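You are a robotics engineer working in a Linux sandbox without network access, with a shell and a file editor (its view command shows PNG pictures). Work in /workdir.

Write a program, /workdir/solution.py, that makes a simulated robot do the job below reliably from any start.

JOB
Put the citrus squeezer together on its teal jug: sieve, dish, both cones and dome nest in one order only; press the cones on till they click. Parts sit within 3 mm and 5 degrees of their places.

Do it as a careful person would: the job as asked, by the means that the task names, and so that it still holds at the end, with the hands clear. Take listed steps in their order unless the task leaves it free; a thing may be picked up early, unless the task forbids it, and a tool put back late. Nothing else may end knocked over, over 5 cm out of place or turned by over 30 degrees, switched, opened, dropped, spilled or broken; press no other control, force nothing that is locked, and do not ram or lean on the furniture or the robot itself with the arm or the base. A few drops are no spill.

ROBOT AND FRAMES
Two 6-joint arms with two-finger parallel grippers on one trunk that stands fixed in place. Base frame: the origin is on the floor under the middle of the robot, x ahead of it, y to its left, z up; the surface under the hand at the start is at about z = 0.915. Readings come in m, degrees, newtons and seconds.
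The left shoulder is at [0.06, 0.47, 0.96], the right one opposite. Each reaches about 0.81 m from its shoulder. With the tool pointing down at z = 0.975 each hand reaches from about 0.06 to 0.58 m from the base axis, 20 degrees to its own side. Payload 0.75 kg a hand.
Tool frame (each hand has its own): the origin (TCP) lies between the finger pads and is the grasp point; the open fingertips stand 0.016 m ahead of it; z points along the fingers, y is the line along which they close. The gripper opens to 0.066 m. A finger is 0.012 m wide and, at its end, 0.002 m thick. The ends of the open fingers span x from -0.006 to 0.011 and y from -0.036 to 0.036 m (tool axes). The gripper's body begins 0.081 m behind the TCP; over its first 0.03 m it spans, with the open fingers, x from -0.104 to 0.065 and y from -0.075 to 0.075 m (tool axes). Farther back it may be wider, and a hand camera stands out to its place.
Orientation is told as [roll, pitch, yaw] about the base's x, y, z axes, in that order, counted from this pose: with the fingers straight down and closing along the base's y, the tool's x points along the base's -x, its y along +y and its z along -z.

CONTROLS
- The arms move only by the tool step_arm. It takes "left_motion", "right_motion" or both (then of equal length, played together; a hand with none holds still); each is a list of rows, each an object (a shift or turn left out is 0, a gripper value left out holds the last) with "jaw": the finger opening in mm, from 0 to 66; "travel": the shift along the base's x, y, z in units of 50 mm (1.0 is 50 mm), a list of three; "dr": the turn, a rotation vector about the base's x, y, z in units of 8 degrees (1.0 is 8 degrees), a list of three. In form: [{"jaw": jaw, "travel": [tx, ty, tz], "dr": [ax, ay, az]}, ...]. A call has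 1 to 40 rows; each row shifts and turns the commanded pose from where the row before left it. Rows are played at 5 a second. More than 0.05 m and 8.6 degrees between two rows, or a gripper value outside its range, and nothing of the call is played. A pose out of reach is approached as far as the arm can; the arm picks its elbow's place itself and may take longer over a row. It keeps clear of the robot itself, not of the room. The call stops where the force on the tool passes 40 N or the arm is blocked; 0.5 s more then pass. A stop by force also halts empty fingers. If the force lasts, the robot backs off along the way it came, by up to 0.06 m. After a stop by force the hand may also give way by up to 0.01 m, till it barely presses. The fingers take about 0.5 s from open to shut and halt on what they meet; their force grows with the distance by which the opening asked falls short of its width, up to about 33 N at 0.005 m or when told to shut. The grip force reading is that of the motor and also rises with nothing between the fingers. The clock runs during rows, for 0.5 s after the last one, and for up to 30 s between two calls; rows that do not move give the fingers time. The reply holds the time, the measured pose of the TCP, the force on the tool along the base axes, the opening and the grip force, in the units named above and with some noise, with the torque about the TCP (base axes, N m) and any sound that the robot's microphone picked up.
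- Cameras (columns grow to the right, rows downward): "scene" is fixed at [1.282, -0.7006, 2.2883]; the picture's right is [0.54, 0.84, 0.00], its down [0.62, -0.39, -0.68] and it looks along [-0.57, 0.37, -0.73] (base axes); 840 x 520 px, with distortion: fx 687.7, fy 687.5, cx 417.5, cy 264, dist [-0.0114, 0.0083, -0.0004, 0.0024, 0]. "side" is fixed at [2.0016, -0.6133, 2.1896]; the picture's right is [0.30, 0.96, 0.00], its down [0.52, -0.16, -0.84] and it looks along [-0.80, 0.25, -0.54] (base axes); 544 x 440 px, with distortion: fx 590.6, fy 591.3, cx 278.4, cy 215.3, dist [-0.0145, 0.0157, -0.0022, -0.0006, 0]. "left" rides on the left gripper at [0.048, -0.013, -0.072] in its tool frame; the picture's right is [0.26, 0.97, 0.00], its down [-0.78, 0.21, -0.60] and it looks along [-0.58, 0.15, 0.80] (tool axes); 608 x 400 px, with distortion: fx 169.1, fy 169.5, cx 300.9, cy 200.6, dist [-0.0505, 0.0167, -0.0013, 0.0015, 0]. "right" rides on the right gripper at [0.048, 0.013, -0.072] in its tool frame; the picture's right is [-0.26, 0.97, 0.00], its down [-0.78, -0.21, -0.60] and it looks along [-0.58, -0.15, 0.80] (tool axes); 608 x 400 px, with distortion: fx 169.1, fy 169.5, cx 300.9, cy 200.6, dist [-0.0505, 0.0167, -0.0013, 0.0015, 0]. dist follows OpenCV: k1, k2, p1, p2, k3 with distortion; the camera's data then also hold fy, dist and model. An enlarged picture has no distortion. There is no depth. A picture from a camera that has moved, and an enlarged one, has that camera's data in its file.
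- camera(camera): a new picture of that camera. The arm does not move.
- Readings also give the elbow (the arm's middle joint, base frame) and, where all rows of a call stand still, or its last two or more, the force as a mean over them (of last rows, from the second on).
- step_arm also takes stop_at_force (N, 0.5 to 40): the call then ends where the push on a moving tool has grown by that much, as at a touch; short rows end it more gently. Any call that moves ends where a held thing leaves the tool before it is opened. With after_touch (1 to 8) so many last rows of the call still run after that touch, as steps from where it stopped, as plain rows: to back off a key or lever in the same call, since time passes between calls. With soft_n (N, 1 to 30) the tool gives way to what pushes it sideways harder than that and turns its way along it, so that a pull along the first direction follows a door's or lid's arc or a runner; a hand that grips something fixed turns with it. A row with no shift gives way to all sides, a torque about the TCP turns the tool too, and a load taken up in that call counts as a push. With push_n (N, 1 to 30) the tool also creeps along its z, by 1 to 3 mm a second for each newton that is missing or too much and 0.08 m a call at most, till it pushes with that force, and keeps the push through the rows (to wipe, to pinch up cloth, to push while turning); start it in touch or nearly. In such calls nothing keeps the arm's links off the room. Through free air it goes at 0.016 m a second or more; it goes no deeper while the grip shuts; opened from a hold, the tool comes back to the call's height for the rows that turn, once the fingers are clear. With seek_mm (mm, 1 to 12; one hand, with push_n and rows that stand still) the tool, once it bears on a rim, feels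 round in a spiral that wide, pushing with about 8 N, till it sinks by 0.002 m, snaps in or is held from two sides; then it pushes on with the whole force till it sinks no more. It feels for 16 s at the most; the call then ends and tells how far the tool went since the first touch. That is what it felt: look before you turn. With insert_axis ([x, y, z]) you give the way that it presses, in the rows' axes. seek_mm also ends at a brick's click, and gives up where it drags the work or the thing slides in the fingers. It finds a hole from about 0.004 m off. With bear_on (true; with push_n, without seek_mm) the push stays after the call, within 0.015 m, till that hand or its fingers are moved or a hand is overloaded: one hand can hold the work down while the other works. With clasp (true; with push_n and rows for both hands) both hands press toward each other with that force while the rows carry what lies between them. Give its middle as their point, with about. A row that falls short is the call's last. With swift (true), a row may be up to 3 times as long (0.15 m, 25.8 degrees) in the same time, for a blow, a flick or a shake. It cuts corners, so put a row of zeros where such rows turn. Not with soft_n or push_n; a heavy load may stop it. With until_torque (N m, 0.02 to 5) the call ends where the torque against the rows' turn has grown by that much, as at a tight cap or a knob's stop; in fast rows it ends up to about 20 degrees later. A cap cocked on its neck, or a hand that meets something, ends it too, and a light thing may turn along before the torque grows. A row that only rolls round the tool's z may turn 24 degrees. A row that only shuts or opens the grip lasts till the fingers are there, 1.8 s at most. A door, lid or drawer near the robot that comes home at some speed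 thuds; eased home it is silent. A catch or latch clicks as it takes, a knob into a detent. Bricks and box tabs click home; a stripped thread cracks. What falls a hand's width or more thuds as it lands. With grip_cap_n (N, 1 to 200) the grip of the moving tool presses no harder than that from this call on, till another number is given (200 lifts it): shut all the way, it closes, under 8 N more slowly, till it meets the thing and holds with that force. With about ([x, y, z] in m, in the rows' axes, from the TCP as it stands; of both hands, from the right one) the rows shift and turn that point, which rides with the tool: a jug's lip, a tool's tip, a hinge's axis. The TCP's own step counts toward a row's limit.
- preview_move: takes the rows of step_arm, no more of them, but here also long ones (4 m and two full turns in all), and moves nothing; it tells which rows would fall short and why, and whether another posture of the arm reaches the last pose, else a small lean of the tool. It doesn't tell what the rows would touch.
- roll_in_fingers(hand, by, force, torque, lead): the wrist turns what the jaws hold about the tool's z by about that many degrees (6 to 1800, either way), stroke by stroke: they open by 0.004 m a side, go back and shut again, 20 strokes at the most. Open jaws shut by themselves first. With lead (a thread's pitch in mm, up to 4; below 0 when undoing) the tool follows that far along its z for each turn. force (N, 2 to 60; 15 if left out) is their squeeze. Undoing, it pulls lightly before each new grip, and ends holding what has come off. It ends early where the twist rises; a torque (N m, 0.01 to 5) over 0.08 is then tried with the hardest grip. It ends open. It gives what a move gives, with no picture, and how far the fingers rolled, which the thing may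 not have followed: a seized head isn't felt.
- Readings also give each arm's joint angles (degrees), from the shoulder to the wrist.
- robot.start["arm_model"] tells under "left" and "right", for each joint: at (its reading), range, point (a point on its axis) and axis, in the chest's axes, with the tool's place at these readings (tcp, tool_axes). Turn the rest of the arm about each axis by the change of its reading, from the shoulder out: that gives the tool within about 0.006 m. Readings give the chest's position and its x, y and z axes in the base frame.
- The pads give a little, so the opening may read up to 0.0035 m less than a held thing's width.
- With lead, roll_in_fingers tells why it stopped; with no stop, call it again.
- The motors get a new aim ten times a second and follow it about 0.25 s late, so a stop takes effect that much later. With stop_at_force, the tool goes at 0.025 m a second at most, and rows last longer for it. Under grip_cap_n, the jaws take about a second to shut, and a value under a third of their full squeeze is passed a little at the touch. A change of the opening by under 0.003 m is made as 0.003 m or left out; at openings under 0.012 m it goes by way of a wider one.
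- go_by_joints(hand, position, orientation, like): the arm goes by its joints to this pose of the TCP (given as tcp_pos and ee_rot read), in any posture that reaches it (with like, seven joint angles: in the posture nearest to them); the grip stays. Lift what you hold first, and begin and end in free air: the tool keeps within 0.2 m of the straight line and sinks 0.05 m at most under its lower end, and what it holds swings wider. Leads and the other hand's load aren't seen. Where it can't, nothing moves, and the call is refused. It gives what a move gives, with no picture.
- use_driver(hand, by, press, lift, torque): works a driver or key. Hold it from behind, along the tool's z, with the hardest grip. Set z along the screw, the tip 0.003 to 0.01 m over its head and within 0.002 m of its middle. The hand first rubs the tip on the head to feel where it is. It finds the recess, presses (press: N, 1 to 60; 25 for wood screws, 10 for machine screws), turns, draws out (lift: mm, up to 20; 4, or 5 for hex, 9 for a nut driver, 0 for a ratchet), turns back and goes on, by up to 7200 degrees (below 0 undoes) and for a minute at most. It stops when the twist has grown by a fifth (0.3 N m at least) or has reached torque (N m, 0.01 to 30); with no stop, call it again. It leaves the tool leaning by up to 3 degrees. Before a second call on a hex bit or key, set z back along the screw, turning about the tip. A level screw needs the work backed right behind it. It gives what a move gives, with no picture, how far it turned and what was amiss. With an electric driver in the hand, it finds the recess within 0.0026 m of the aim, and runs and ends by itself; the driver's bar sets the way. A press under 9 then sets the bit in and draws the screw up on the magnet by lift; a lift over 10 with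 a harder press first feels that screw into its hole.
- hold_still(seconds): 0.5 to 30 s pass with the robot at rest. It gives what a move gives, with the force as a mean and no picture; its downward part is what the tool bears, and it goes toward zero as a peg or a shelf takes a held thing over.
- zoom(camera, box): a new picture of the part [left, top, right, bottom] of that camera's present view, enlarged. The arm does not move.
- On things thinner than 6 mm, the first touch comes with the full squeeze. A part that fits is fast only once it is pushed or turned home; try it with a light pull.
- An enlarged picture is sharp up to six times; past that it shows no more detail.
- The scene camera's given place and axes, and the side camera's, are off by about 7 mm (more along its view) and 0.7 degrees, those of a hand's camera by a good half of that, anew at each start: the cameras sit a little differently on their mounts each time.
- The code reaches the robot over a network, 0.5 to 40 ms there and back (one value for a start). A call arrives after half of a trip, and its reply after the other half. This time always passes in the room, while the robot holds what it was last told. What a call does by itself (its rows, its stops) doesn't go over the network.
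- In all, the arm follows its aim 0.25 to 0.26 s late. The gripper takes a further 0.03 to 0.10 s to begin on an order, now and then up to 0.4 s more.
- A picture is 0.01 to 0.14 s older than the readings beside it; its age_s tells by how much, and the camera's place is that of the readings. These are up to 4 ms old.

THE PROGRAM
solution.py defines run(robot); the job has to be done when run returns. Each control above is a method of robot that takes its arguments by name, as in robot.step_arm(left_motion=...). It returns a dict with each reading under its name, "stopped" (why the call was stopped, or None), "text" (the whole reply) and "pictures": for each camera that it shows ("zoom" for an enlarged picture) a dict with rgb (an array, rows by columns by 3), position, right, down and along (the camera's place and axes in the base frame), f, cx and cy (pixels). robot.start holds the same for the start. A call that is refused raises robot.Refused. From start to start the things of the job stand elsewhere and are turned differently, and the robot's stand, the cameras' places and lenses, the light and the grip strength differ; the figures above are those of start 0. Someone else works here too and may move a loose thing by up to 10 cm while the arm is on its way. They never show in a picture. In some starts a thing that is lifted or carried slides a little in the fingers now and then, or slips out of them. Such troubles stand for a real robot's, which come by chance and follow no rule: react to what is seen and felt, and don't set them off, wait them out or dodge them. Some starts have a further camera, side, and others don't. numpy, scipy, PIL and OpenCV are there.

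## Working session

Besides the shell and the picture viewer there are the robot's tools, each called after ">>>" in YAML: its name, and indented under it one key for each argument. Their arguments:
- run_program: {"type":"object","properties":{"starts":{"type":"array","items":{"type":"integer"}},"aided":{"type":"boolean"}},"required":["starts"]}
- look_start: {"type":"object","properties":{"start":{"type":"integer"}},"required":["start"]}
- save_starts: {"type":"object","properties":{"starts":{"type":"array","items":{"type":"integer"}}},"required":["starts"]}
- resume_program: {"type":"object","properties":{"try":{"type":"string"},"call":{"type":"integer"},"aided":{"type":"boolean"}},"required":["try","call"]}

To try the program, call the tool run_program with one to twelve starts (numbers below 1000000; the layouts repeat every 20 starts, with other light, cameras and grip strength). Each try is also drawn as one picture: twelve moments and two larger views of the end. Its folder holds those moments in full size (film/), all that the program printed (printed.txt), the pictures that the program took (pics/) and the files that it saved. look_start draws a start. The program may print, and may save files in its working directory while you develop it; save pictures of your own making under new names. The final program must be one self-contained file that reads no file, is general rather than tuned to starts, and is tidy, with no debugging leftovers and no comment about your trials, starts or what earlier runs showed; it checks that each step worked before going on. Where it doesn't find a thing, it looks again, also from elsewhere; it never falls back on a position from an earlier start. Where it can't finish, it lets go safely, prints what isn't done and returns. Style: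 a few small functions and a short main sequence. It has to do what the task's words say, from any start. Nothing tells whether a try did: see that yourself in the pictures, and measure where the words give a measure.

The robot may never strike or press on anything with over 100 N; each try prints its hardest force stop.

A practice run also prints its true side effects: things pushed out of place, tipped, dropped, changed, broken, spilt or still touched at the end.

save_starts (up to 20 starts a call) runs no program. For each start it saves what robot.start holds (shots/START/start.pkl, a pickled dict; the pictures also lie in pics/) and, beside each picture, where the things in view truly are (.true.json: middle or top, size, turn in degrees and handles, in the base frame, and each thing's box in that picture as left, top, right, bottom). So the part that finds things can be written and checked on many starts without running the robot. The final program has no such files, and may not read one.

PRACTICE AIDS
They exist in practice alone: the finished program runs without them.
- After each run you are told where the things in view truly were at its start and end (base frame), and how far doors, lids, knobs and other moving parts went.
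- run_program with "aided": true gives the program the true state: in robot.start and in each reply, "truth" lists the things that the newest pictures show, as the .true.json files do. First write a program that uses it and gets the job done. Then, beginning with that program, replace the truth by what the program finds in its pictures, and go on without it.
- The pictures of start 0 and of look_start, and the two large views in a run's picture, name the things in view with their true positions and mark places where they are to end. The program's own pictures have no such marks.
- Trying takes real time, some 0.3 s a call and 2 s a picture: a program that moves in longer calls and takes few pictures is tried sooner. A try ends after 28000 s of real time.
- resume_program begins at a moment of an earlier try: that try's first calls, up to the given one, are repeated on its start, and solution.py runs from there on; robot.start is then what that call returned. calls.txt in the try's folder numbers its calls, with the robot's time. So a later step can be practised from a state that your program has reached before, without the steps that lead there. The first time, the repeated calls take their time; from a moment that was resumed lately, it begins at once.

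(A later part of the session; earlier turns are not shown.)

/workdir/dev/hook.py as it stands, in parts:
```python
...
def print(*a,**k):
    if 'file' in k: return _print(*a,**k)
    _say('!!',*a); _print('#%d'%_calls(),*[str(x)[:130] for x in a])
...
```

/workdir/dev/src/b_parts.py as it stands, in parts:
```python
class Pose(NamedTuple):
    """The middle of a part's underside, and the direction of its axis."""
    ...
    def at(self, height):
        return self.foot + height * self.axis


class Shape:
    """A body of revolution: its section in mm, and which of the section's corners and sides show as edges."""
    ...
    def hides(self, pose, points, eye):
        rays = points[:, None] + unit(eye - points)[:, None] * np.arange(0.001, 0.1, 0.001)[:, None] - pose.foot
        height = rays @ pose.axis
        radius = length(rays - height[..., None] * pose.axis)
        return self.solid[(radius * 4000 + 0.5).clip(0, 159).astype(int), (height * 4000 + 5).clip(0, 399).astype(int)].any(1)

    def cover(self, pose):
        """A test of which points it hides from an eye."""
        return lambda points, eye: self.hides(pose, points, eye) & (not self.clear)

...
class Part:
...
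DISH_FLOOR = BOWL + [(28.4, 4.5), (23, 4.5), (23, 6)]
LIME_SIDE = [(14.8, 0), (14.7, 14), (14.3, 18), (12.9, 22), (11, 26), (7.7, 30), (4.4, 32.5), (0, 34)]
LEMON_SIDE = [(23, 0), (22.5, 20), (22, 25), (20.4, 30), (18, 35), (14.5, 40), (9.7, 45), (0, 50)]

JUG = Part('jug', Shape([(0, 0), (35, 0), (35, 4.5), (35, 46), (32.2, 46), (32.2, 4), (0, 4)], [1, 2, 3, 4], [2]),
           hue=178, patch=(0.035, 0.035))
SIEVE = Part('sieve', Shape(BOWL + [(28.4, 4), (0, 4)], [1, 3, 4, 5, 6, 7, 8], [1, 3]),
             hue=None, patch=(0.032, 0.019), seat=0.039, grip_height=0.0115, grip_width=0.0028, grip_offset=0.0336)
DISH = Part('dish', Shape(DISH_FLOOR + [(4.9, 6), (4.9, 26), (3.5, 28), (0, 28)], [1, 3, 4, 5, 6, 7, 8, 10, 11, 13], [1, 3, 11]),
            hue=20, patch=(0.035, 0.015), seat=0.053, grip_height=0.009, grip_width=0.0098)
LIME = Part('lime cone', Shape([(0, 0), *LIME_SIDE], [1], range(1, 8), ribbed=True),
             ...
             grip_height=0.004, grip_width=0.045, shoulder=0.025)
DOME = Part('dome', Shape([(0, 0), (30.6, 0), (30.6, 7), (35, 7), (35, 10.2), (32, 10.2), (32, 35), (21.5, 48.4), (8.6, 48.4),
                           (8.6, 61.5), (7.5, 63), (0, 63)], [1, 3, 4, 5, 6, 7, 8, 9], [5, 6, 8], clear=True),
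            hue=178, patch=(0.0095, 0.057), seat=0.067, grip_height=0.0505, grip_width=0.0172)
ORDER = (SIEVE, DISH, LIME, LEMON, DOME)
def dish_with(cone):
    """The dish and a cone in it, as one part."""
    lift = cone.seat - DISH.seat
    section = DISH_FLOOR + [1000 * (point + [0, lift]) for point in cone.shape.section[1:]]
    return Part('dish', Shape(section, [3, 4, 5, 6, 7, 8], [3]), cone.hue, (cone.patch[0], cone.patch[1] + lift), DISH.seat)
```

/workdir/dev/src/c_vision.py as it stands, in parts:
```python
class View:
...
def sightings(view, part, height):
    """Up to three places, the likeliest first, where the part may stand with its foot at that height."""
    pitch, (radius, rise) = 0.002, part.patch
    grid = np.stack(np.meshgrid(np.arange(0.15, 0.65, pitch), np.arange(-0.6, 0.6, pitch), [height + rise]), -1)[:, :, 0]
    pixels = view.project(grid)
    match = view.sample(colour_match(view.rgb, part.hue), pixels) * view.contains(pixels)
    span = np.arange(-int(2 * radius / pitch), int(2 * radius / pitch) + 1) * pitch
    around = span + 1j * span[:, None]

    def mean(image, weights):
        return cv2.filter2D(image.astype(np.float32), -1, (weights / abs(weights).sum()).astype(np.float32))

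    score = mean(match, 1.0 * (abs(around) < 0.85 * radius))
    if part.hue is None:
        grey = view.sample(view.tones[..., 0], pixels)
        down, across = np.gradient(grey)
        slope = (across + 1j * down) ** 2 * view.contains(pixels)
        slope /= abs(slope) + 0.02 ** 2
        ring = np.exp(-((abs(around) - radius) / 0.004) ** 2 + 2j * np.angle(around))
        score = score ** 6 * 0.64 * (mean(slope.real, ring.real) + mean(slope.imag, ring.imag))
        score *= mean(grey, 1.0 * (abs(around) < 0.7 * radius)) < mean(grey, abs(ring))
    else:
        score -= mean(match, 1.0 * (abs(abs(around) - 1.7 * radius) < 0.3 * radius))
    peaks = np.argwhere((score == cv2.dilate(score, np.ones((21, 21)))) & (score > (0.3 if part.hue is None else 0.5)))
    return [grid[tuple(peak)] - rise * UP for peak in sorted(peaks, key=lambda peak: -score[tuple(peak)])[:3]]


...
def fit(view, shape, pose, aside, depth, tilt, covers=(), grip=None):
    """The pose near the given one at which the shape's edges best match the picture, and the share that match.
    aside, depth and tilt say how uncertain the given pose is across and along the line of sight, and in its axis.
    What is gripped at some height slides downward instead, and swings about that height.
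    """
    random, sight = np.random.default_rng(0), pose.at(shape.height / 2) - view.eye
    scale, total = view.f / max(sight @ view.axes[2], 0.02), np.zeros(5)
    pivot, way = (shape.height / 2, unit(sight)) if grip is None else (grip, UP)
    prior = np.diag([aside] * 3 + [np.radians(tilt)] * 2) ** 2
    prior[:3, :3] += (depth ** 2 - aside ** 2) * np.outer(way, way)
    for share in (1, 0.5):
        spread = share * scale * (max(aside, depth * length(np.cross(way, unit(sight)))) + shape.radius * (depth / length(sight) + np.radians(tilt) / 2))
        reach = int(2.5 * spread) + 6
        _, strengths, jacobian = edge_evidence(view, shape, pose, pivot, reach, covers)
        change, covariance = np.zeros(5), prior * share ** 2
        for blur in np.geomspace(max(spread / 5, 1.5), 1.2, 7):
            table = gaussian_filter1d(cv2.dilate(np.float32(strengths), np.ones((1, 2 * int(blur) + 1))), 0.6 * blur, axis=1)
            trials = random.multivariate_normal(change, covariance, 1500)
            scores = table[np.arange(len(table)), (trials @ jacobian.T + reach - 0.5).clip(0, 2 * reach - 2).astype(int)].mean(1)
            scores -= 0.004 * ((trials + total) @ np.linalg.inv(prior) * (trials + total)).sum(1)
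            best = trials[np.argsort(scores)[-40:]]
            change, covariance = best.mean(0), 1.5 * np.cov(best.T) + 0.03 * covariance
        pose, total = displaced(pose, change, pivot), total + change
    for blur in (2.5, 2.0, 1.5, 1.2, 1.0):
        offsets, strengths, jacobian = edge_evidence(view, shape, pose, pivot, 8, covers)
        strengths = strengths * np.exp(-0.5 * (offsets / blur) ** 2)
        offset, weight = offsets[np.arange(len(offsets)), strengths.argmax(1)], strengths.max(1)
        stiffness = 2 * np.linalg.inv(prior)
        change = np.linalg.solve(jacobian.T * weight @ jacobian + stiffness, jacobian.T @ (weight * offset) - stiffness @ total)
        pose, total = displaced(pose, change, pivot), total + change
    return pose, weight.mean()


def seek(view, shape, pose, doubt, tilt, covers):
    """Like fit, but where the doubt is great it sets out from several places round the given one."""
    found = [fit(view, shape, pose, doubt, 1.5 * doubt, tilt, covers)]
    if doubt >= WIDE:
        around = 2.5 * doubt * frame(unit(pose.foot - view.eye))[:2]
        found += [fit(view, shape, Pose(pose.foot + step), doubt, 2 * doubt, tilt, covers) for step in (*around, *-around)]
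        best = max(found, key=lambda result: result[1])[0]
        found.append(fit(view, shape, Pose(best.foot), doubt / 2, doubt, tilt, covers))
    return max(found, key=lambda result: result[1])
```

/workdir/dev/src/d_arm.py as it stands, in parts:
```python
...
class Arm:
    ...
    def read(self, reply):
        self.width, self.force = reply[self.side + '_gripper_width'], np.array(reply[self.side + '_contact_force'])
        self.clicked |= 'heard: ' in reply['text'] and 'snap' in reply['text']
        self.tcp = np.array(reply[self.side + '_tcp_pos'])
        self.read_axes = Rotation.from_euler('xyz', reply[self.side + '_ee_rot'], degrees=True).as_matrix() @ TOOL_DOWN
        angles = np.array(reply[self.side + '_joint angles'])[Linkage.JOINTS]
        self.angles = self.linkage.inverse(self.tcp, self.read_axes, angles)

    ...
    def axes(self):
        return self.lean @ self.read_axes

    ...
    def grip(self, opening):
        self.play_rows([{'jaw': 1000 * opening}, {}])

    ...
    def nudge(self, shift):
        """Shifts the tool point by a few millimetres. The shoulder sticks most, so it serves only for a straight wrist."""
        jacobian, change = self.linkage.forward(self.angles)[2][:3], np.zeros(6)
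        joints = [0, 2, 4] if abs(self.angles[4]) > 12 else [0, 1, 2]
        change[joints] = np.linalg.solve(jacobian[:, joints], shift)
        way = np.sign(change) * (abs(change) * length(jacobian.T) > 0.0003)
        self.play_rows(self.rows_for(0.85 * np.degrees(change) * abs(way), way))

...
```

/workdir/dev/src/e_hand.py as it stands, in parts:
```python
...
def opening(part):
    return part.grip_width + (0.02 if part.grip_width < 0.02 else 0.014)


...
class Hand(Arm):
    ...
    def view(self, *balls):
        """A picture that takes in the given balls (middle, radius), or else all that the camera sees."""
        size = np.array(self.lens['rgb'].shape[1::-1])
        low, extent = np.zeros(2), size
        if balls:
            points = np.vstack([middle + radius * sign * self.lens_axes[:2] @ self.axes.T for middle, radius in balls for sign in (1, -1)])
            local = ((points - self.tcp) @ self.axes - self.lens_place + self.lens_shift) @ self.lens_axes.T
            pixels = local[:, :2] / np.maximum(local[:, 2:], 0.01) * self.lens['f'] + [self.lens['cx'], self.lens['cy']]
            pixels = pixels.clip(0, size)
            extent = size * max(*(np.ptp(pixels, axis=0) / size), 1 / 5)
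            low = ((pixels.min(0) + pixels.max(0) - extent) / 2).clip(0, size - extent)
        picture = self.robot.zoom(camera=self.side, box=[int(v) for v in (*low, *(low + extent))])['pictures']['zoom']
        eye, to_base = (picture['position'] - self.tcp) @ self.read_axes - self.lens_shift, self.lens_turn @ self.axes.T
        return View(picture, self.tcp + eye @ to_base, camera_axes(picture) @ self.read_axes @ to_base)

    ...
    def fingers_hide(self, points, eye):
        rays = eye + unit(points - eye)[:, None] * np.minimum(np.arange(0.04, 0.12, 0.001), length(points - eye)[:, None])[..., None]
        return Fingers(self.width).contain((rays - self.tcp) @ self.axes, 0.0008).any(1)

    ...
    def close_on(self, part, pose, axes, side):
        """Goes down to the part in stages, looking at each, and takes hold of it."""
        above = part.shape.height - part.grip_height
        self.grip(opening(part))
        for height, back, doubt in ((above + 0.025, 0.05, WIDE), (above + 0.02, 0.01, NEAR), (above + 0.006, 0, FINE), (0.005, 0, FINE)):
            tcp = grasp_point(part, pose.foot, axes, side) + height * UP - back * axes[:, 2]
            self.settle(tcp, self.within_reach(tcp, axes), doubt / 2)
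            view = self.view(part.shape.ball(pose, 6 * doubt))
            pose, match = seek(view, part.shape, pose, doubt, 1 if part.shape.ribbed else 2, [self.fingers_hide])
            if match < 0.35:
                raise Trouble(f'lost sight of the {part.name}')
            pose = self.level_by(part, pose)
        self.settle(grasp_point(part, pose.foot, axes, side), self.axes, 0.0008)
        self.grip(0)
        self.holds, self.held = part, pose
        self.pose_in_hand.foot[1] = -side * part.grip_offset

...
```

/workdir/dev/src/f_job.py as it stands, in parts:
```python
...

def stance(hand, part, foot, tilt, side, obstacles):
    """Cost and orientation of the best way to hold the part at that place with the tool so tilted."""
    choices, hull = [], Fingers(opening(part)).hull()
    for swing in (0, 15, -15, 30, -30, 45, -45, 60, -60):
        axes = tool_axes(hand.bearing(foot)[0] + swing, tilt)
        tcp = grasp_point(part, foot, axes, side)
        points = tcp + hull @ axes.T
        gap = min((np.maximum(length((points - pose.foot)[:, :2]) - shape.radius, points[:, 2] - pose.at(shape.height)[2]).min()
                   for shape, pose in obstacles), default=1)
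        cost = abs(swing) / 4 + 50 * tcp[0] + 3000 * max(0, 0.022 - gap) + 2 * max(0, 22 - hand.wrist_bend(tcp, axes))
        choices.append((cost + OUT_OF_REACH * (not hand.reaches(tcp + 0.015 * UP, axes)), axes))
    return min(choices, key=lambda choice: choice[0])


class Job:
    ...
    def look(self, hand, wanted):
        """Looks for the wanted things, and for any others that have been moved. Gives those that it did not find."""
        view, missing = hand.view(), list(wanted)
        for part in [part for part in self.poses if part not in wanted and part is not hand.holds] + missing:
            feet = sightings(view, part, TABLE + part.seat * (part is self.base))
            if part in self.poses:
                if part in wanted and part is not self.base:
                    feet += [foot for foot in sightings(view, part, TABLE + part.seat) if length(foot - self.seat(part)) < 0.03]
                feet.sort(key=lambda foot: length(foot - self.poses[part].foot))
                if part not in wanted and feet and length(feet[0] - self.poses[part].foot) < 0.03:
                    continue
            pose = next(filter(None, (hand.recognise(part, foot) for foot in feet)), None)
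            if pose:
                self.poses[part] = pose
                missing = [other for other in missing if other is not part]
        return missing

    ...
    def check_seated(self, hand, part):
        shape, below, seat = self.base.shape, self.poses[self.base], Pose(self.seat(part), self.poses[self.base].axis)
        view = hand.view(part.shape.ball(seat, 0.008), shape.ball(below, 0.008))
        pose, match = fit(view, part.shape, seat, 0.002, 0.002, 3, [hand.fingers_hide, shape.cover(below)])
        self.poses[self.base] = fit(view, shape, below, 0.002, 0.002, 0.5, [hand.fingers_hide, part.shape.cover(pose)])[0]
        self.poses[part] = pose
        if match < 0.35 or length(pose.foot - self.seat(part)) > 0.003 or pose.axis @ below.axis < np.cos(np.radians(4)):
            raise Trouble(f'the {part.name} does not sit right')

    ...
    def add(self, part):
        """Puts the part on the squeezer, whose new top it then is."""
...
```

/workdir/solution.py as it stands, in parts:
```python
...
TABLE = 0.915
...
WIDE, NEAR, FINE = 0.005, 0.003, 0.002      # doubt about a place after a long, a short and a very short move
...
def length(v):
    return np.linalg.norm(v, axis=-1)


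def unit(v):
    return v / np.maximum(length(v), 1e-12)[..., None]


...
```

```bash
cd /workdir && cp -r dev/src dev/src_025 && python - <<'EOF'
import re
def sub(path, old, new):
    s = open(path).read()
    assert s.count(old) == 1, (path, old, s.count(old))
    open(path, 'w').write(s.replace(old, new))

b='dev/src/b_parts.py'
sub(b, """        return self.solid[(radius * 4000 + 0.5).clip(0, 159).astype(int), (height * 4000 + 5).clip(0, 399).astype(int)].any(1)
""", """        rows, columns = (radius * 4000 + 0.5).clip(0, 159).astype(int), (height * 4000 + 5).clip(0, 399).astype(int)
        return self.solid[rows, columns].any(1)
""")
sub(b, """LEMON_SIDE = [(23, 0), (22.5, 20), (22, 25), (20.4, 30), (18, 35), (14.5, 40), (9.7, 45), (0, 50)]
""", """LEMON_SIDE = [(23, 0), (22.5, 20), (22, 25), (20.4, 30), (18, 35), (14.5, 40), (9.7, 45), (0, 50)]
DISH_PEG = [(4.9, 6), (4.9, 26), (3.5, 28), (0, 28)]
DOME_SIDE = [(30.6, 0), (30.6, 7), (35, 7), (35, 10.2), (32, 10.2), (32, 35), (21.5, 48.4)]
DOME_KNOB = [(8.6, 48.4), (8.6, 61.5), (7.5, 63), (0, 63)]
""")
sub(b, """DISH = Part('dish', Shape(DISH_FLOOR + [(4.9, 6), (4.9, 26), (3.5, 28), (0, 28)], [1, 3, 4, 5, 6, 7, 8, 10, 11, 13], [1, 3, 11]),
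""", """DISH = Part('dish', Shape(DISH_FLOOR + DISH_PEG, [1, 3, 4, 5, 6, 7, 8, 10, 11, 13], [1, 3, 11]),
""")
sub(b, """DOME = Part('dome', Shape([(0, 0), (30.6, 0), (30.6, 7), (35, 7), (35, 10.2), (32, 10.2), (32, 35), (21.5, 48.4), (8.6, 48.4),
                           (8.6, 61.5), (7.5, 63), (0, 63)], [1, 3, 4, 5, 6, 7, 8, 9], [5, 6, 8], clear=True),
""", """DOME = Part('dome', Shape([(0, 0), *DOME_SIDE, *DOME_KNOB], [1, 3, 4, 5, 6, 7, 8, 9], [5, 6, 8], clear=True),
""")
sub(b, """    return Part('dish', Shape(section, [3, 4, 5, 6, 7, 8], [3]), cone.hue, (cone.patch[0], cone.patch[1] + lift), DISH.seat)
""", """    patch = cone.patch[0], cone.patch[1] + lift
    return Part('dish', Shape(section, [3, 4, 5, 6, 7, 8], [3]), cone.hue, patch, DISH.seat)
""")

c='dev/src/c_vision.py'
sub(c, """    grid = np.stack(np.meshgrid(np.arange(0.15, 0.65, pitch), np.arange(-0.6, 0.6, pitch), [height + rise]), -1)[:, :, 0]
""", """    x, y = np.meshgrid(np.arange(0.15, 0.65, pitch), np.arange(-0.6, 0.6, pitch))
    grid = np.dstack([x, y, np.full_like(x, height + rise)])
""")
sub(c, """    for share in (1, 0.5):
        spread = share * scale * (max(aside, depth * length(np.cross(way, unit(sight)))) + shape.radius * (depth / length(sight) + np.radians(tilt) / 2))
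""", """    drift = max(aside, depth * length(np.cross(way, unit(sight))))
    stretch = shape.radius * (depth / length(sight) + np.radians(tilt) / 2)
    for share in (1, 0.5):
        spread = share * scale * (drift + stretch)
""")
sub(c, """            table = gaussian_filter1d(cv2.dilate(np.float32(strengths), np.ones((1, 2 * int(blur) + 1))), 0.6 * blur, axis=1)
""", """            widened = cv2.dilate(np.float32(strengths), np.ones((1, 2 * int(blur) + 1)))
            table = gaussian_filter1d(widened, 0.6 * blur, axis=1)
""")
sub(c, """            scores = table[np.arange(len(table)), (trials @ jacobian.T + reach - 0.5).clip(0, 2 * reach - 2).astype(int)].mean(1)
""", """            columns = (trials @ jacobian.T + reach - 0.5).clip(0, 2 * reach - 2).astype(int)
            scores = table[np.arange(len(table)), columns].mean(1)
""")
sub(c, """        change = np.linalg.solve(jacobian.T * weight @ jacobian + stiffness, jacobian.T @ (weight * offset) - stiffness @ total)
""", """        pull = jacobian.T @ (weight * offset) - stiffness @ total
        change = np.linalg.solve(jacobian.T * weight @ jacobian + stiffness, pull)
""")
sub(c, """        found += [fit(view, shape, Pose(pose.foot + step), doubt, 2 * doubt, tilt, covers) for step in (*around, *-around)]
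""", """        for step in (*around, *-around):
            found.append(fit(view, shape, Pose(pose.foot + step), doubt, 2 * doubt, tilt, covers))
""")

d='dev/src/d_arm.py'
sub(d, '''"""Shifts the tool point by a few millimetres. The shoulder sticks most, so it serves only for a straight wrist."""''',
 '''"""Shifts the tool point by a few millimetres, without the sticky shoulder unless the wrist is straight."""''')

e='dev/src/e_hand.py'
sub(e, """            points = np.vstack([middle + radius * sign * self.lens_axes[:2] @ self.axes.T for middle, radius in balls for sign in (1, -1)])
""", """            across = self.lens_axes[:2] @ self.axes.T
            points = np.vstack([middle + radius * sign * across for middle, radius in balls for sign in (1, -1)])
""")
sub(e, """        rays = eye + unit(points - eye)[:, None] * np.minimum(np.arange(0.04, 0.12, 0.001), length(points - eye)[:, None])[..., None]
""", """        distances = np.minimum(np.arange(0.04, 0.12, 0.001), length(points - eye)[:, None])
        rays = eye + unit(points - eye)[:, None] * distances[..., None]
""")
sub(e, """        self.grip(opening(part))
        for height, back, doubt in ((above + 0.025, 0.05, WIDE), (above + 0.02, 0.01, NEAR), (above + 0.006, 0, FINE), (0.005, 0, FINE)):
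""", """        stages = (above + 0.025, 0.05, WIDE), (above + 0.02, 0.01, NEAR), (above + 0.006, 0, FINE), (0.005, 0, FINE)
        self.grip(opening(part))
        for height, back, doubt in stages:
""")

f='dev/src/f_job.py'
sub(f, """        gap = min((np.maximum(length((points - pose.foot)[:, :2]) - shape.radius, points[:, 2] - pose.at(shape.height)[2]).min()
                   for shape, pose in obstacles), default=1)
""", """        gap = min((clearance(points, shape, pose) for shape, pose in obstacles), default=1)
""")
sub(f, """def stance(hand, part, foot, tilt, side, obstacles):
""", """def clearance(points, shape, pose):
    \"\"\"By how much the points keep beside or above an upright part.\"\"\"
    beside = length((points - pose.foot)[:, :2]) - shape.radius
    return np.maximum(beside, points[:, 2] - pose.at(shape.height)[2]).min()


def stance(hand, part, foot, tilt, side, obstacles):
""")
sub(f, """                    feet += [foot for foot in sightings(view, part, TABLE + part.seat) if length(foot - self.seat(part)) < 0.03]
""", """                    on_top = sightings(view, part, TABLE + part.seat)
                    feet += [foot for foot in on_top if length(foot - self.seat(part)) < 0.03]
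""")
sub(f, """        shape, below, seat = self.base.shape, self.poses[self.base], Pose(self.seat(part), self.poses[self.base].axis)
""", """        shape, below = self.base.shape, self.poses[self.base]
        seat = Pose(self.seat(part), below.axis)
""")
sub(f, """        self.poses[self.base] = fit(view, shape, below, 0.002, 0.002, 0.5, [hand.fingers_hide, part.shape.cover(pose)])[0]
""", """        covers = [hand.fingers_hide, part.shape.cover(pose)]
        self.poses[self.base] = fit(view, shape, below, 0.002, 0.002, 0.5, covers)[0]
""")
sub(f, """        if match < 0.35 or length(pose.foot - self.seat(part)) > 0.003 or pose.axis @ below.axis < np.cos(np.radians(4)):
""", """        crooked = pose.axis @ below.axis < np.cos(np.radians(4))
        if match < 0.35 or crooked or length(pose.foot - self.seat(part)) > 0.003:
""")
EOF
awk 'length>120 {print FILENAME": "FNR": "length}' dev/src/*.py; sh dev/build.sh final; python - <<'EOF'
import ast,sys
src=open('/workdir/solution.py').read()
t=ast.parse(src)
import re
names=set()
for n in ast.walk(t):
    if isinstance(n,(ast.FunctionDef,ast.ClassDef)): names.add(n.name)
    if isinstance(n,ast.Assign) and n.col_offset==0:
        for x in ast.walk(n):
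            if isinstance(x,ast.Name) and isinstance(x.ctx,ast.Store): names.add(x.id)
    if isinstance(n,(ast.Import,ast.ImportFrom)):
        for a in n.names: names.add(a.asname or a.name)
for n in sorted(names):
    c=len(re.findall(r'\b'+n+r'\b',src))
    if c<2: print('unused',n)
print(re.findall(r'\n{4,}',src), len(src.splitlines()))
EOF
diff <(cat dev/src_025/*.py) solution.py | head -150
```

```text
unused run
[] 979
83c83,84
<         return self.solid[(radius * 4000 + 0.5).clip(0, 159).astype(int), (height * 4000 + 5).clip(0, 399).astype(int)].any(1)
---
>         rows, columns = (radius * 4000 + 0.5).clip(0, 159).astype(int), (height * 4000 + 5).clip(0, 399).astype(int)
>         return self.solid[rows, columns].any(1)
171a173,175
> DISH_PEG = [(4.9, 6), (4.9, 26), (3.5, 28), (0, 28)]
> DOME_SIDE = [(30.6, 0), (30.6, 7), (35, 7), (35, 10.2), (32, 10.2), (32, 35), (21.5, 48.4)]
> DOME_KNOB = [(8.6, 48.4), (8.6, 61.5), (7.5, 63), (0, 63)]
177c181
< DISH = Part('dish', Shape(DISH_FLOOR + [(4.9, 6), (4.9, 26), (3.5, 28), (0, 28)], [1, 3, 4, 5, 6, 7, 8, 10, 11, 13], [1, 3, 11]),
---
> DISH = Part('dish', Shape(DISH_FLOOR + DISH_PEG, [1, 3, 4, 5, 6, 7, 8, 10, 11, 13], [1, 3, 11]),
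185,186c189
< DOME = Part('dome', Shape([(0, 0), (30.6, 0), (30.6, 7), (35, 7), (35, 10.2), (32, 10.2), (32, 35), (21.5, 48.4), (8.6, 48.4),
<                            (8.6, 61.5), (7.5, 63), (0, 63)], [1, 3, 4, 5, 6, 7, 8, 9], [5, 6, 8], clear=True),
---
> DOME = Part('dome', Shape([(0, 0), *DOME_SIDE, *DOME_KNOB], [1, 3, 4, 5, 6, 7, 8, 9], [5, 6, 8], clear=True),
195c198,199
<     return Part('dish', Shape(section, [3, 4, 5, 6, 7, 8], [3]), cone.hue, (cone.patch[0], cone.patch[1] + lift), DISH.seat)
---
>     patch = cone.patch[0], cone.patch[1] + lift
>     return Part('dish', Shape(section, [3, 4, 5, 6, 7, 8], [3]), cone.hue, patch, DISH.seat)
234c238,239
<     grid = np.stack(np.meshgrid(np.arange(0.15, 0.65, pitch), np.arange(-0.6, 0.6, pitch), [height + rise]), -1)[:, :, 0]
---
>     x, y = np.meshgrid(np.arange(0.15, 0.65, pitch), np.arange(-0.6, 0.6, pitch))
>     grid = np.dstack([x, y, np.full_like(x, height + rise)])
303a309,310
>     drift = max(aside, depth * length(np.cross(way, unit(sight))))
>     stretch = shape.radius * (depth / length(sight) + np.radians(tilt) / 2)
305c312
<         spread = share * scale * (max(aside, depth * length(np.cross(way, unit(sight)))) + shape.radius * (depth / length(sight) + np.radians(tilt) / 2))
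---
>         spread = share * scale * (drift + stretch)
310c317,318
<             table = gaussian_filter1d(cv2.dilate(np.float32(strengths), np.ones((1, 2 * int(blur) + 1))), 0.6 * blur, axis=1)
---
>             widened = cv2.dilate(np.float32(strengths), np.ones((1, 2 * int(blur) + 1)))
>             table = gaussian_filter1d(widened, 0.6 * blur, axis=1)
312c320,321
<             scores = table[np.arange(len(table)), (trials @ jacobian.T + reach - 0.5).clip(0, 2 * reach - 2).astype(int)].mean(1)
---
>             columns = (trials @ jacobian.T + reach - 0.5).clip(0, 2 * reach - 2).astype(int)
>             scores = table[np.arange(len(table)), columns].mean(1)
322c331,332
<         change = np.linalg.solve(jacobian.T * weight @ jacobian + stiffness, jacobian.T @ (weight * offset) - stiffness @ total)
---
>         pull = jacobian.T @ (weight * offset) - stiffness @ total
>         change = np.linalg.solve(jacobian.T * weight @ jacobian + stiffness, pull)
332c342,343
<         found += [fit(view, shape, Pose(pose.foot + step), doubt, 2 * doubt, tilt, covers) for step in (*around, *-around)]
---
>         for step in (*around, *-around):
>             found.append(fit(view, shape, Pose(pose.foot + step), doubt, 2 * doubt, tilt, covers))
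428c439
<         """Shifts the tool point by a few millimetres. The shoulder sticks most, so it serves only for a straight wrist."""
---
>         """Shifts the tool point by a few millimetres, without the sticky shoulder unless the wrist is straight."""
558c569,570
<             points = np.vstack([middle + radius * sign * self.lens_axes[:2] @ self.axes.T for middle, radius in balls for sign in (1, -1)])
---
>             across = self.lens_axes[:2] @ self.axes.T
>             points = np.vstack([middle + radius * sign * across for middle, radius in balls for sign in (1, -1)])
579c591,592
<         rays = eye + unit(points - eye)[:, None] * np.minimum(np.arange(0.04, 0.12, 0.001), length(points - eye)[:, None])[..., None]
---
>         distances = np.minimum(np.arange(0.04, 0.12, 0.001), length(points - eye)[:, None])
>         rays = eye + unit(points - eye)[:, None] * distances[..., None]
600a614
>         stages = (above + 0.025, 0.05, WIDE), (above + 0.02, 0.01, NEAR), (above + 0.006, 0, FINE), (0.005, 0, FINE)
602c616
<         for height, back, doubt in ((above + 0.025, 0.05, WIDE), (above + 0.02, 0.01, NEAR), (above + 0.006, 0, FINE), (0.005, 0, FINE)):
---
>         for height, back, doubt in stages:
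678a693,698
> def clearance(points, shape, pose):
>     """By how much the points keep beside or above an upright part."""
>     beside = length((points - pose.foot)[:, :2]) - shape.radius
>     return np.maximum(beside, points[:, 2] - pose.at(shape.height)[2]).min()
> 
> 
686,687c706
<         gap = min((np.maximum(length((points - pose.foot)[:, :2]) - shape.radius, points[:, 2] - pose.at(shape.height)[2]).min()
<                    for shape, pose in obstacles), default=1)
---
>         gap = min((clearance(points, shape, pose) for shape, pose in obstacles), default=1)
714c733,734
<                     feet += [foot for foot in sightings(view, part, TABLE + part.seat) if length(foot - self.seat(part)) < 0.03]
---
>                     on_top = sightings(view, part, TABLE + part.seat)
>                     feet += [foot for foot in on_top if length(foot - self.seat(part)) < 0.03]
866c886,887
<         shape, below, seat = self.base.shape, self.poses[self.base], Pose(self.seat(part), self.poses[self.base].axis)
---
>         shape, below = self.base.shape, self.poses[self.base]
>         seat = Pose(self.seat(part), below.axis)
869c890,891
<         self.poses[self.base] = fit(view, shape, below, 0.002, 0.002, 0.5, [hand.fingers_hide, part.shape.cover(pose)])[0]
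---
>         covers = [hand.fingers_hide, part.shape.cover(pose)]
>         self.poses[self.base] = fit(view, shape, below, 0.002, 0.002, 0.5, covers)[0]
871c893,894
<         if match < 0.35 or length(pose.foot - self.seat(part)) > 0.003 or pose.axis @ below.axis < np.cos(np.radians(4)):
---
>         crooked = pose.axis @ below.axis < np.cos(np.radians(4))
>         if match < 0.35 or crooked or length(pose.foot - self.seat(part)) > 0.003:
```

>>> run_program:
  starts: [100,101,102,103,104,105,106,107,108,109]

```text
start 100: the program ran to its end; ended at 359 s after 402 calls; force stops 0; side effects: none; picture: runs/026_start100/film.png
truly, at the start (base frame, m): teal squeezer jug middle [0.466, 0.243, 0.938], turned 10.0 degrees; white pulp sieve middle [0.451, -0.158, 0.925], turned 75.0 degrees; orange pip dish middle [0.514, -0.042, 0.929], turned 104.0 degrees; clear dome middle [0.393, 0.076, 0.946], turned 57.0 degrees; green lime cone middle [0.503, 0.082, 0.932], turned 105.0 degrees; yellow lemon cone middle [0.378, 0.239, 0.94], turned -88.0 degrees; lemon flesh middle [0.683, -0.498, 0.958], slid to 0.0 (shut 0.0, open 0.02); lemon half middle [0.683, -0.498, 0.94], turned -90.0 degrees
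truly, at the end (base frame, m): teal squeezer jug middle [0.466, 0.243, 0.938], turned 10.0 degrees; white pulp sieve middle [0.466, 0.242, 0.964], turned 122.0 degrees; orange pip dish middle [0.466, 0.242, 0.982], turned 116.0 degrees; clear dome middle [0.465, 0.241, 1.013], turned 77.0 degrees; green lime cone middle [0.466, 0.242, 0.991], turned 162.0 degrees; yellow lemon cone middle [0.466, 0.242, 0.999], turned -82.0 degrees; lemon flesh middle [0.683, -0.498, 0.958], slid to 0.0 (shut 0.0, open 0.02); lemon half middle [0.683, -0.498, 0.94], turned -90.0 degrees
truly, parts that move: lemon flesh slides from 0 (shut) to 20 (open) mm: 0 at the start, 0 to 0 on the way, 0 at the end

start 101: the program ran to its end; ended at 298 s after 350 calls; force stops 0; side effects: none; picture: runs/026_start101/film.png
truly, at the start (base frame, m): teal squeezer jug middle [0.491, -0.036, 0.938], turned -13.0 degrees; white pulp sieve middle [0.41, -0.318, 0.925], turned 63.0 degrees; orange pip dish middle [0.354, 0.038, 0.929], turned -120.0 degrees; clear dome middle [0.503, -0.151, 0.946], turned -1.0 degrees; green lime cone middle [0.412, -0.149, 0.932], turned 36.0 degrees; yellow lemon cone middle [0.41, 0.212, 0.94], turned 120.0 degrees; juicer reamer middle [0.667, 0.023, 0.978], turned -100.0 degrees; juicer bowl middle [0.666, 0.023, 0.938], turned -100.0 degrees; lemon middle [0.671, -0.17, 0.98], turned -48.0 degrees
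truly, at the end (base frame, m): teal squeezer jug middle [0.49, -0.036, 0.938], turned -10.0 degrees; white pulp sieve middle [0.49, -0.036, 0.964], turned 82.0 degrees; orange pip dish middle [0.49, -0.036, 0.982], turned -134.0 degrees; clear dome middle [0.49, -0.036, 1.013], turned 9.0 degrees; green lime cone middle [0.49, -0.036, 0.991], turned 38.0 degrees; yellow lemon cone middle [0.49, -0.036, 0.999], turned 114.0 degrees; lemon flesh middle [0.633, -0.598, 0.958], slid to 0.0 (shut 0.0, open 0.02); lemon half middle [0.633, -0.598, 0.94], turned -90.0 degrees; measuring cup middle [0.661, 0.528, 0.958], turned 68.0 degrees
truly, parts that move: lemon flesh slides from 0 (shut) to 20 (open) mm: 0 at the start, 0 to 0 on the way, 0 at the end

start 102: the program ran to its end; ended at 295 s after 332 calls; force stops 0; side effects: none; picture: runs/026_start102/film.png
truly, at the start (base frame, m): teal squeezer jug middle [0.453, -0.054, 0.938], turned -167.0 degrees; white pulp sieve middle [0.49, -0.246, 0.925], turned -71.0 degrees; orange pip dish middle [0.506, 0.124, 0.929], turned 106.0 degrees; clear dome middle [0.385, -0.193, 0.946], turned 97.0 degrees; green lime cone middle [0.343, -0.09, 0.932], turned 151.0 degrees; yellow lemon cone middle [0.379, 0.111, 0.94], turned -67.0 degrees
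truly, at the end (base frame, m): teal squeezer jug middle [0.453, -0.053, 0.938], turned -168.0 degrees; white pulp sieve middle [0.454, -0.053, 0.964], turned -50.0 degrees; orange pip dish middle [0.454, -0.052, 0.982], turned 104.0 degrees; clear dome middle [0.454, -0.052, 1.013], turned 104.0 degrees; green lime cone middle [0.454, -0.052, 0.991], turned -157.0 degrees; yellow lemon cone middle [0.454, -0.052, 0.999], turned -82.0 degrees; lemon flesh middle [0.633, -0.598, 0.958], slid to 0.0 (shut 0.0, open 0.02); lemon half middle [0.633, -0.598, 0.94], turned -90.0 degrees; measuring cup middle [0.661, 0.528, 0.958], turned 68.0 degrees
truly, parts that move: lemon flesh slides from 0 (shut) to 20 (open) mm: 0 at the start, 0 to 0 on the way, 0 at the end

start 103: the program ran to its end; ended at 289 s after 316 calls; force stops 0; side effects: none; picture: runs/026_start103/film.png
truly, at the start (base frame, m): teal squeezer jug middle [0.39, -0.21, 0.938], turned 22.0 degrees; white pulp sieve middle [0.36, -0.396, 0.925], turned 149.0 degrees; orange pip dish middle [0.532, 0.017, 0.929], turned 150.0 degrees; clear dome middle [0.381, -0.1, 0.946], turned 174.0 degrees; green lime cone middle [0.425, -0.018, 0.932], turned 1.0 degrees; yellow lemon cone middle [0.514, -0.169, 0.94], turned 113.0 degrees; measuring cup middle [0.661, 0.378, 0.958], turned 68.0 degrees; lemon middle [0.671, -0.32, 0.98], turned -48.0 degrees; juicer reamer middle [0.667, -0.127, 0.978], turned -100.0 degrees
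truly, at the end (base frame, m): teal squeezer jug middle [0.391, -0.206, 0.938], turned 27.0 degrees; white pulp sieve middle [0.391, -0.206, 0.964], turned 172.0 degrees; orange pip dish middle [0.392, -0.205, 0.982], turned 129.0 degrees; clear dome middle [0.391, -0.204, 1.013], turned -152.0 degrees; green lime cone middle [0.392, -0.205, 0.991], turned 42.0 degrees; yellow lemon cone middle [0.392, -0.205, 0.999], turned 57.0 degrees; measuring cup middle [0.661, 0.378, 0.958], turned 68.0 degrees; lemon middle [0.695, -0.43, 0.978], turned -80.0 degrees; lemon middle [0.678, -0.377, 0.955], turned -73.0 degrees; lemon middle [0.671, -0.32, 0.98], turned -48.0 degrees; lemon bowl middle [0.682, -0.376, 0.957], turned -77.0 degrees

start 104: the program ran to its end; ended at 363 s after 380 calls; force stops 0; side effects: none; picture: runs/026_start104/film.png
truly, at the start (base frame, m): teal squeezer jug middle [0.451, -0.214, 0.938], turned -117.0 degrees; white pulp sieve middle [0.519, -0.05, 0.925], turned -62.0 degrees; orange pip dish middle [0.407, 0.192, 0.929], turned 1.0 degrees; clear dome middle [0.511, 0.242, 0.946], turned 50.0 degrees; green lime cone middle [0.407, -0.105, 0.932], turned -16.0 degrees; yellow lemon cone middle [0.414, -0.03, 0.94], turned 141.0 degrees; shot glass middle [0.71, 0.421, 0.953], turned -70.0 degrees; measuring cup middle [0.711, 0.628, 0.958], turned 68.0 degrees; shot glass middle [0.715, 0.35, 0.953], turned -70.0 degrees
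truly, at the end (base frame, m): teal squeezer jug middle [0.452, -0.214, 0.938], turned -117.0 degrees; white pulp sieve middle [0.451, -0.214, 0.964], turned -53.0 degrees; orange pip dish middle [0.451, -0.214, 0.982], turned -19.0 degrees; clear dome middle [0.45, -0.214, 1.013], turned -4.0 degrees; green lime cone middle [0.451, -0.214, 0.991], turned -13.0 degrees; yellow lemon cone middle [0.451, -0.214, 0.999], turned 114.0 degrees; lemon flesh middle [0.683, -0.498, 0.958], slid to 0.0 (shut 0.0, open 0.02); lemon half middle [0.683, -0.498, 0.94], turned -90.0 degrees
truly, parts that move: lemon flesh slides from 0 (shut) to 20 (open) mm: 0 at the start, 0 to 0 on the way, 0 at the end

start 105: the program ran to its end; ended at 500 s after 512 calls; force stops 0; side effects: none; picture: runs/026_start105/film.png
truly, at the start (base frame, m): teal squeezer jug middle [0.333, -0.159, 0.938], turned -19.0 degrees; white pulp sieve middle [0.458, -0.11, 0.925], turned 114.0 degrees; orange pip dish middle [0.486, 0.1, 0.929], turned -47.0 degrees; clear dome middle [0.337, -0.024, 0.946], turned -101.0 degrees; green lime cone middle [0.455, 0.211, 0.932], turned -177.0 degrees; yellow lemon cone middle [0.384, 0.08, 0.94], turned -115.0 degrees; lemon middle [0.671, -0.12, 0.98], turned -48.0 degrees; juicer reamer middle [0.667, 0.073, 0.978], turned -100.0 degrees
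truly, at the end (base frame, m): teal squeezer jug middle [0.333, -0.158, 0.938], turned -19.0 degrees; white pulp sieve middle [0.334, -0.157, 0.964], turned 116.0 degrees; orange pip dish middle [0.334, -0.157, 0.982], turned -109.0 degrees; clear dome middle [0.333, -0.157, 1.013], turned -67.0 degrees; green lime cone middle [0.334, -0.157, 0.991], turned 90.0 degrees; yellow lemon cone middle [0.334, -0.157, 0.999], turned -114.0 degrees; lemon flesh middle [0.633, -0.548, 0.958], slid to 0.0 (shut 0.0, open 0.02); lemon half middle [0.633, -0.548, 0.94], turned -90.0 degrees; measuring cup middle [0.661, 0.578, 0.958], turned 68.0 degrees; shot glass middle [0.66, 0.371, 0.953], turned -70.0 degrees; lemon plate middle [0.65, -0.595, 0.925], turned -90.0 degrees
truly, parts that move: lemon flesh slides from 0 (shut) to 20 (open) mm: 0 at the start, 0 to 0 on the way, 0 at the end
With the sieve: lost sight of the sieve.

start 106: the program ran to its end; ended at 389 s after 430 calls; force stops 0; side effects: none; picture: runs/026_start106/film.png
truly, at the start (base frame, m): teal squeezer jug middle [0.399, -0.181, 0.938], turned -56.0 degrees; white pulp sieve middle [0.515, -0.066, 0.925], turned -154.0 degrees; orange pip dish middle [0.491, 0.172, 0.929], turned -3.0 degrees; clear dome middle [0.383, 0.06, 0.946], turned -151.0 degrees; green lime cone middle [0.503, 0.019, 0.932], turned -79.0 degrees; yellow lemon cone middle [0.497, 0.284, 0.94], turned -8.0 degrees
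truly, at the end (base frame, m): teal squeezer jug middle [0.399, -0.178, 0.938], turned -54.0 degrees; white pulp sieve middle [0.399, -0.178, 0.964], turned -173.0 degrees; orange pip dish middle [0.399, -0.179, 0.982], turned -4.0 degrees; clear dome middle [0.399, -0.178, 1.013], turned -169.0 degrees; green lime cone middle [0.399, -0.179, 0.991], turned -104.0 degrees; yellow lemon cone middle [0.399, -0.179, 0.999], turned 15.0 degrees; lemon flesh middle [0.683, -0.498, 0.958], slid to 0.0 (shut 0.0, open 0.02); lemon half middle [0.683, -0.498, 0.94], turned -90.0 degrees
truly, parts that move: lemon flesh slides from 0 (shut) to 20 (open) mm: 0 at the start, 0 to 0 on the way, 0 at the end

start 107: the program ran to its end; ended at 321 s after 343 calls; force stops 0; side effects: none; picture: runs/026_start107/film.png
truly, at the start (base frame, m): teal squeezer jug middle [0.358, 0.189, 0.938], turned 153.0 degrees; white pulp sieve middle [0.369, -0.078, 0.925], turned -18.0 degrees; orange pip dish middle [0.571, 0.224, 0.929], turned -65.0 degrees; clear dome middle [0.4, 0.054, 0.946], turned -28.0 degrees; green lime cone middle [0.487, 0.109, 0.932], turned 164.0 degrees; yellow lemon cone middle [0.482, -0.058, 0.94], turned 113.0 degrees; shot glass middle [0.71, 0.421, 0.953], turned -70.0 degrees; shot glass middle [0.715, 0.35, 0.953], turned -70.0 degrees; lemon flesh middle [0.683, -0.498, 0.958], slid to 0.0 (shut 0.0, open 0.02); lemon half middle [0.683, -0.498, 0.94], turned -90.0 degrees
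truly, at the end (base frame, m): teal squeezer jug middle [0.359, 0.188, 0.938], turned 153.0 degrees; white pulp sieve middle [0.36, 0.187, 0.964], turned -11.0 degrees; orange pip dish middle [0.36, 0.186, 0.982], turned -83.0 degrees; clear dome middle [0.36, 0.186, 1.013], turned -65.0 degrees; green lime cone middle [0.36, 0.186, 0.991], turned -140.0 degrees; yellow lemon cone middle [0.36, 0.186, 0.999], turned 81.0 degrees; lemon flesh middle [0.683, -0.498, 0.958], slid to 0.0 (shut 0.0, open 0.02); lemon half middle [0.683, -0.498, 0.94], turned -90.0 degrees
truly, parts that move: lemon flesh slides from 0 (shut) to 20 (open) mm: 0 at the start, 0 to 0 on the way, 0 at the end

start 108: the program ran to its end; ended at 450 s after 490 calls; force stops 0; side effects: none; picture: runs/026_start108/film.png
truly, at the start (base frame, m): teal squeezer jug middle [0.486, -0.069, 0.938], turned 107.0 degrees; white pulp sieve middle [0.448, -0.248, 0.925], turned -74.0 degrees; orange pip dish middle [0.456, 0.083, 0.929], turned -43.0 degrees; clear dome middle [0.342, -0.051, 0.946], turned -140.0 degrees; green lime cone middle [0.31, -0.171, 0.932], turned -72.0 degrees; yellow lemon cone middle [0.361, 0.12, 0.94], turned 115.0 degrees; lemon middle [0.671, -0.119, 0.98], turned -48.0 degrees; measuring cup middle [0.661, 0.578, 0.958], turned 68.0 degrees; shot glass middle [0.66, 0.371, 0.953], turned -70.0 degrees; lemon middle [0.678, -0.177, 0.955], turned -73.0 degrees; lemon middle [0.695, -0.23, 0.978], turned -80.0 degrees; lemon bowl middle [0.682, -0.176, 0.957], turned -77.0 degrees
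truly, at the end (base frame, m): teal squeezer jug middle [0.487, -0.068, 0.938], turned 107.0 degrees; white pulp sieve middle [0.487, -0.068, 0.964], turned -40.0 degrees; orange pip dish middle [0.487, -0.069, 0.982], turned -57.0 degrees; clear dome middle [0.486, -0.069, 1.013], turned -154.0 degrees; green lime cone middle [0.487, -0.069, 0.991], turned -89.0 degrees; yellow lemon cone middle [0.487, -0.069, 0.999], turned 92.0 degrees; lemon flesh middle [0.633, -0.548, 0.958], slid to 0.0 (shut 0.0, open 0.02); lemon half middle [0.633, -0.548, 0.94], turned -90.0 degrees; measuring cup middle [0.661, 0.578, 0.958], turned 68.0 degrees; shot glass middle [0.66, 0.371, 0.953], turned -70.0 degrees; lemon plate middle [0.65, -0.595, 0.925], turned -90.0 degrees
truly, parts that move: lemon flesh slides from 0 (shut) to 20 (open) mm: 0 at the start, 0 to 0 on the way, 0 at the end
With the sieve: the sieve cannot be held upright over the jug.

start 109: the program ran to its end; ended at 347 s after 388 calls; force stops 0; side effects: none; picture: runs/026_start109/film.png
truly, at the start (base frame, m): teal squeezer jug middle [0.475, 0.102, 0.938], turned -53.0 degrees; white pulp sieve middle [0.551, -0.017, 0.925], turned 180.0 degrees; orange pip dish middle [0.482, 0.276, 0.929], turned 161.0 degrees; clear dome middle [0.347, 0.072, 0.946], turned -36.0 degrees; green lime cone middle [0.414, -0.141, 0.932], turned -171.0 degrees; yellow lemon cone middle [0.379, 0.206, 0.94], turned -63.0 degrees
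truly, at the end (base frame, m): teal squeezer jug middle [0.475, 0.102, 0.938], turned -53.0 degrees; white pulp sieve middle [0.475, 0.102, 0.964], turned -165.0 degrees; orange pip dish middle [0.475, 0.101, 0.982], turned 148.0 degrees; clear dome middle [0.474, 0.101, 1.013], turned -23.0 degrees; green lime cone middle [0.475, 0.101, 0.991], turned -150.0 degrees; yellow lemon cone middle [0.475, 0.101, 0.999], turned -62.0 degrees; lemon flesh middle [0.683, -0.448, 0.958], slid to 0.0 (shut 0.0, open 0.02); lemon half middle [0.683, -0.448, 0.94], turned -90.0 degrees
truly, parts that move: lemon flesh slides from 0 (shut) to 20 (open) mm: 0 at the start, 0 to 0 on the way, 0 at the end
```

View /workdir/runs/026_start108/film.png

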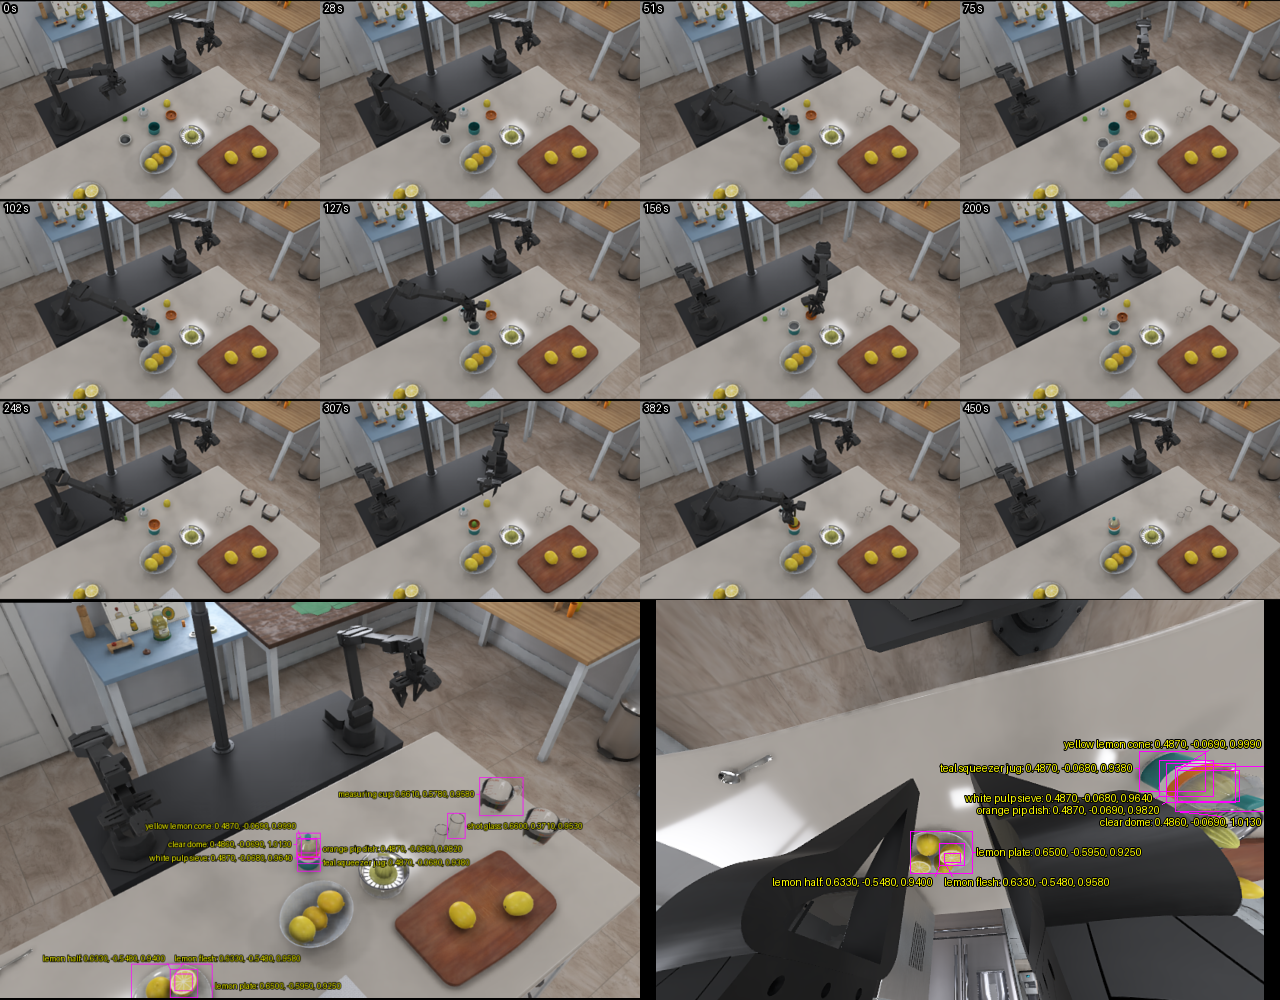

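```bash
cd /workdir && ls runs/026_start108 && for s in 100 101 102 103 104 105 106 107 108 109; do echo -n "$s snaps: "; grep -c snap runs/026_start$s/calls.txt; done; head -5 runs/026_start108/calls.txt; cat dev/offs.py; cat dev/calls.py | head -40
```

```text
calls.txt
film
film.png
pics
printed.txt
solution.py
100 snaps: 0
101 snaps: 0
102 snaps: 0
103 snaps: 0
104 snaps: 0
105 snaps: 0
106 snaps: 0
107 snaps: 0
108 snaps: 0
109 snaps: 0
1 3.4 s step_arm
2 6.6 s step_arm
3 6.6 s zoom
4 6.7 s zoom
5 7.0 s zoom
import pickle,glob,sys,numpy as np
np.set_printoptions(precision=1,suppress=True,linewidth=200)
N={'teal squeezer jug':'jug','white pulp sieve':'sieve','orange pip dish':'dish','clear dome':'dome','green lime cone':'lime','yellow lemon cone':'lemon'}
rows=[];mid=[]
for run in sorted(sum((glob.glob('runs/'+p) for p in sys.argv[1:]),[])):
    Z=[{N[t['name']]:np.array(t['centre'])*1000 for t in r.get('truth',[]) if t['name'] in N} for n,k,r in pickle.load(open(run+'/log.pkl','rb')) if n=='zoom']
    t=Z[-1]
    if len(t)<6 or t['dome'][2]<1000: continue
    P=[('sieve','jug'),('dish','sieve'),('dome','dish'),('dish','jug'),('dome','jug'),('lemon','dish')]
    d=[(t[a]-t[b])[:2] for a,b in P]; rows.append(d)
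    s=[z for z in Z if all(k in z for k in('jug','sieve','dish','lime')) and abs(z['dish'][2]-982)<1 and z['lime'][2]<940]
    if s: mid.append([(s[-1][a]-s[-1][b])[:2] for a,b in (P[0],P[1],P[3])])
    if np.linalg.norm(d[4])>2.1 or np.linalg.norm(d[3])>2.1: print(run,*d)
rows=np.array(rows); r=np.linalg.norm(rows,axis=2); print(len(r))
for i,p in enumerate(P): print(p,'mean',rows[:,i].mean(0),'rms (less rounding) %.2f'%np.sqrt(max(0,(r[:,i]**2).mean()-1/3)),'max %.1f'%r[:,i].max())
m=np.linalg.norm(mid,axis=2); print('before the cones',np.sqrt((m**2).mean(0)-1/3).round(2),m.max(0))
import pickle,sys,numpy as np
np.set_printoptions(precision=1,suppress=True,linewidth=220)
log=[l for l in pickle.load(open(sys.argv[1]+'/log.pkl','rb')) if l[0]!='note']
a,b=int(sys.argv[2]),int(sys.argv[3])
for i,(n,k,r) in enumerate(log):
    if not a<=i<=b: continue
    if n=='zoom':
        print(i,'zoom',[(t['name'].split()[-2],np.round(np.array(t['centre'])*1000).astype(int).tolist(),t.get('tilt')) for t in r.get('truth',[]) if len(sys.argv)>4 and sys.argv[4] in t['name']]); continue
    h='left' if 'left_motion' in k else 'right'
    rows=k.get(h+'_motion',[])
    tr=sum((np.array(x.get('travel',[0,0,0])) for x in rows),np.zeros(3))*50
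    extra=[l for l in r['text'].split('\n') if not l.startswith(('left','right','chest','clock'))]
    print(i,'%.1f'%r['clock'],h[0],len(rows),tr,[x['jaw'] for x in rows if 'jaw' in x],{a:b for a,b in k.items() if 'motion' not in a} or '',np.array(r[h+'_tcp_pos'])*1000,r[h+'_contact_force'],r[h+'_gripper_width'],r[h+'_gripper_force'],extra or '')
```

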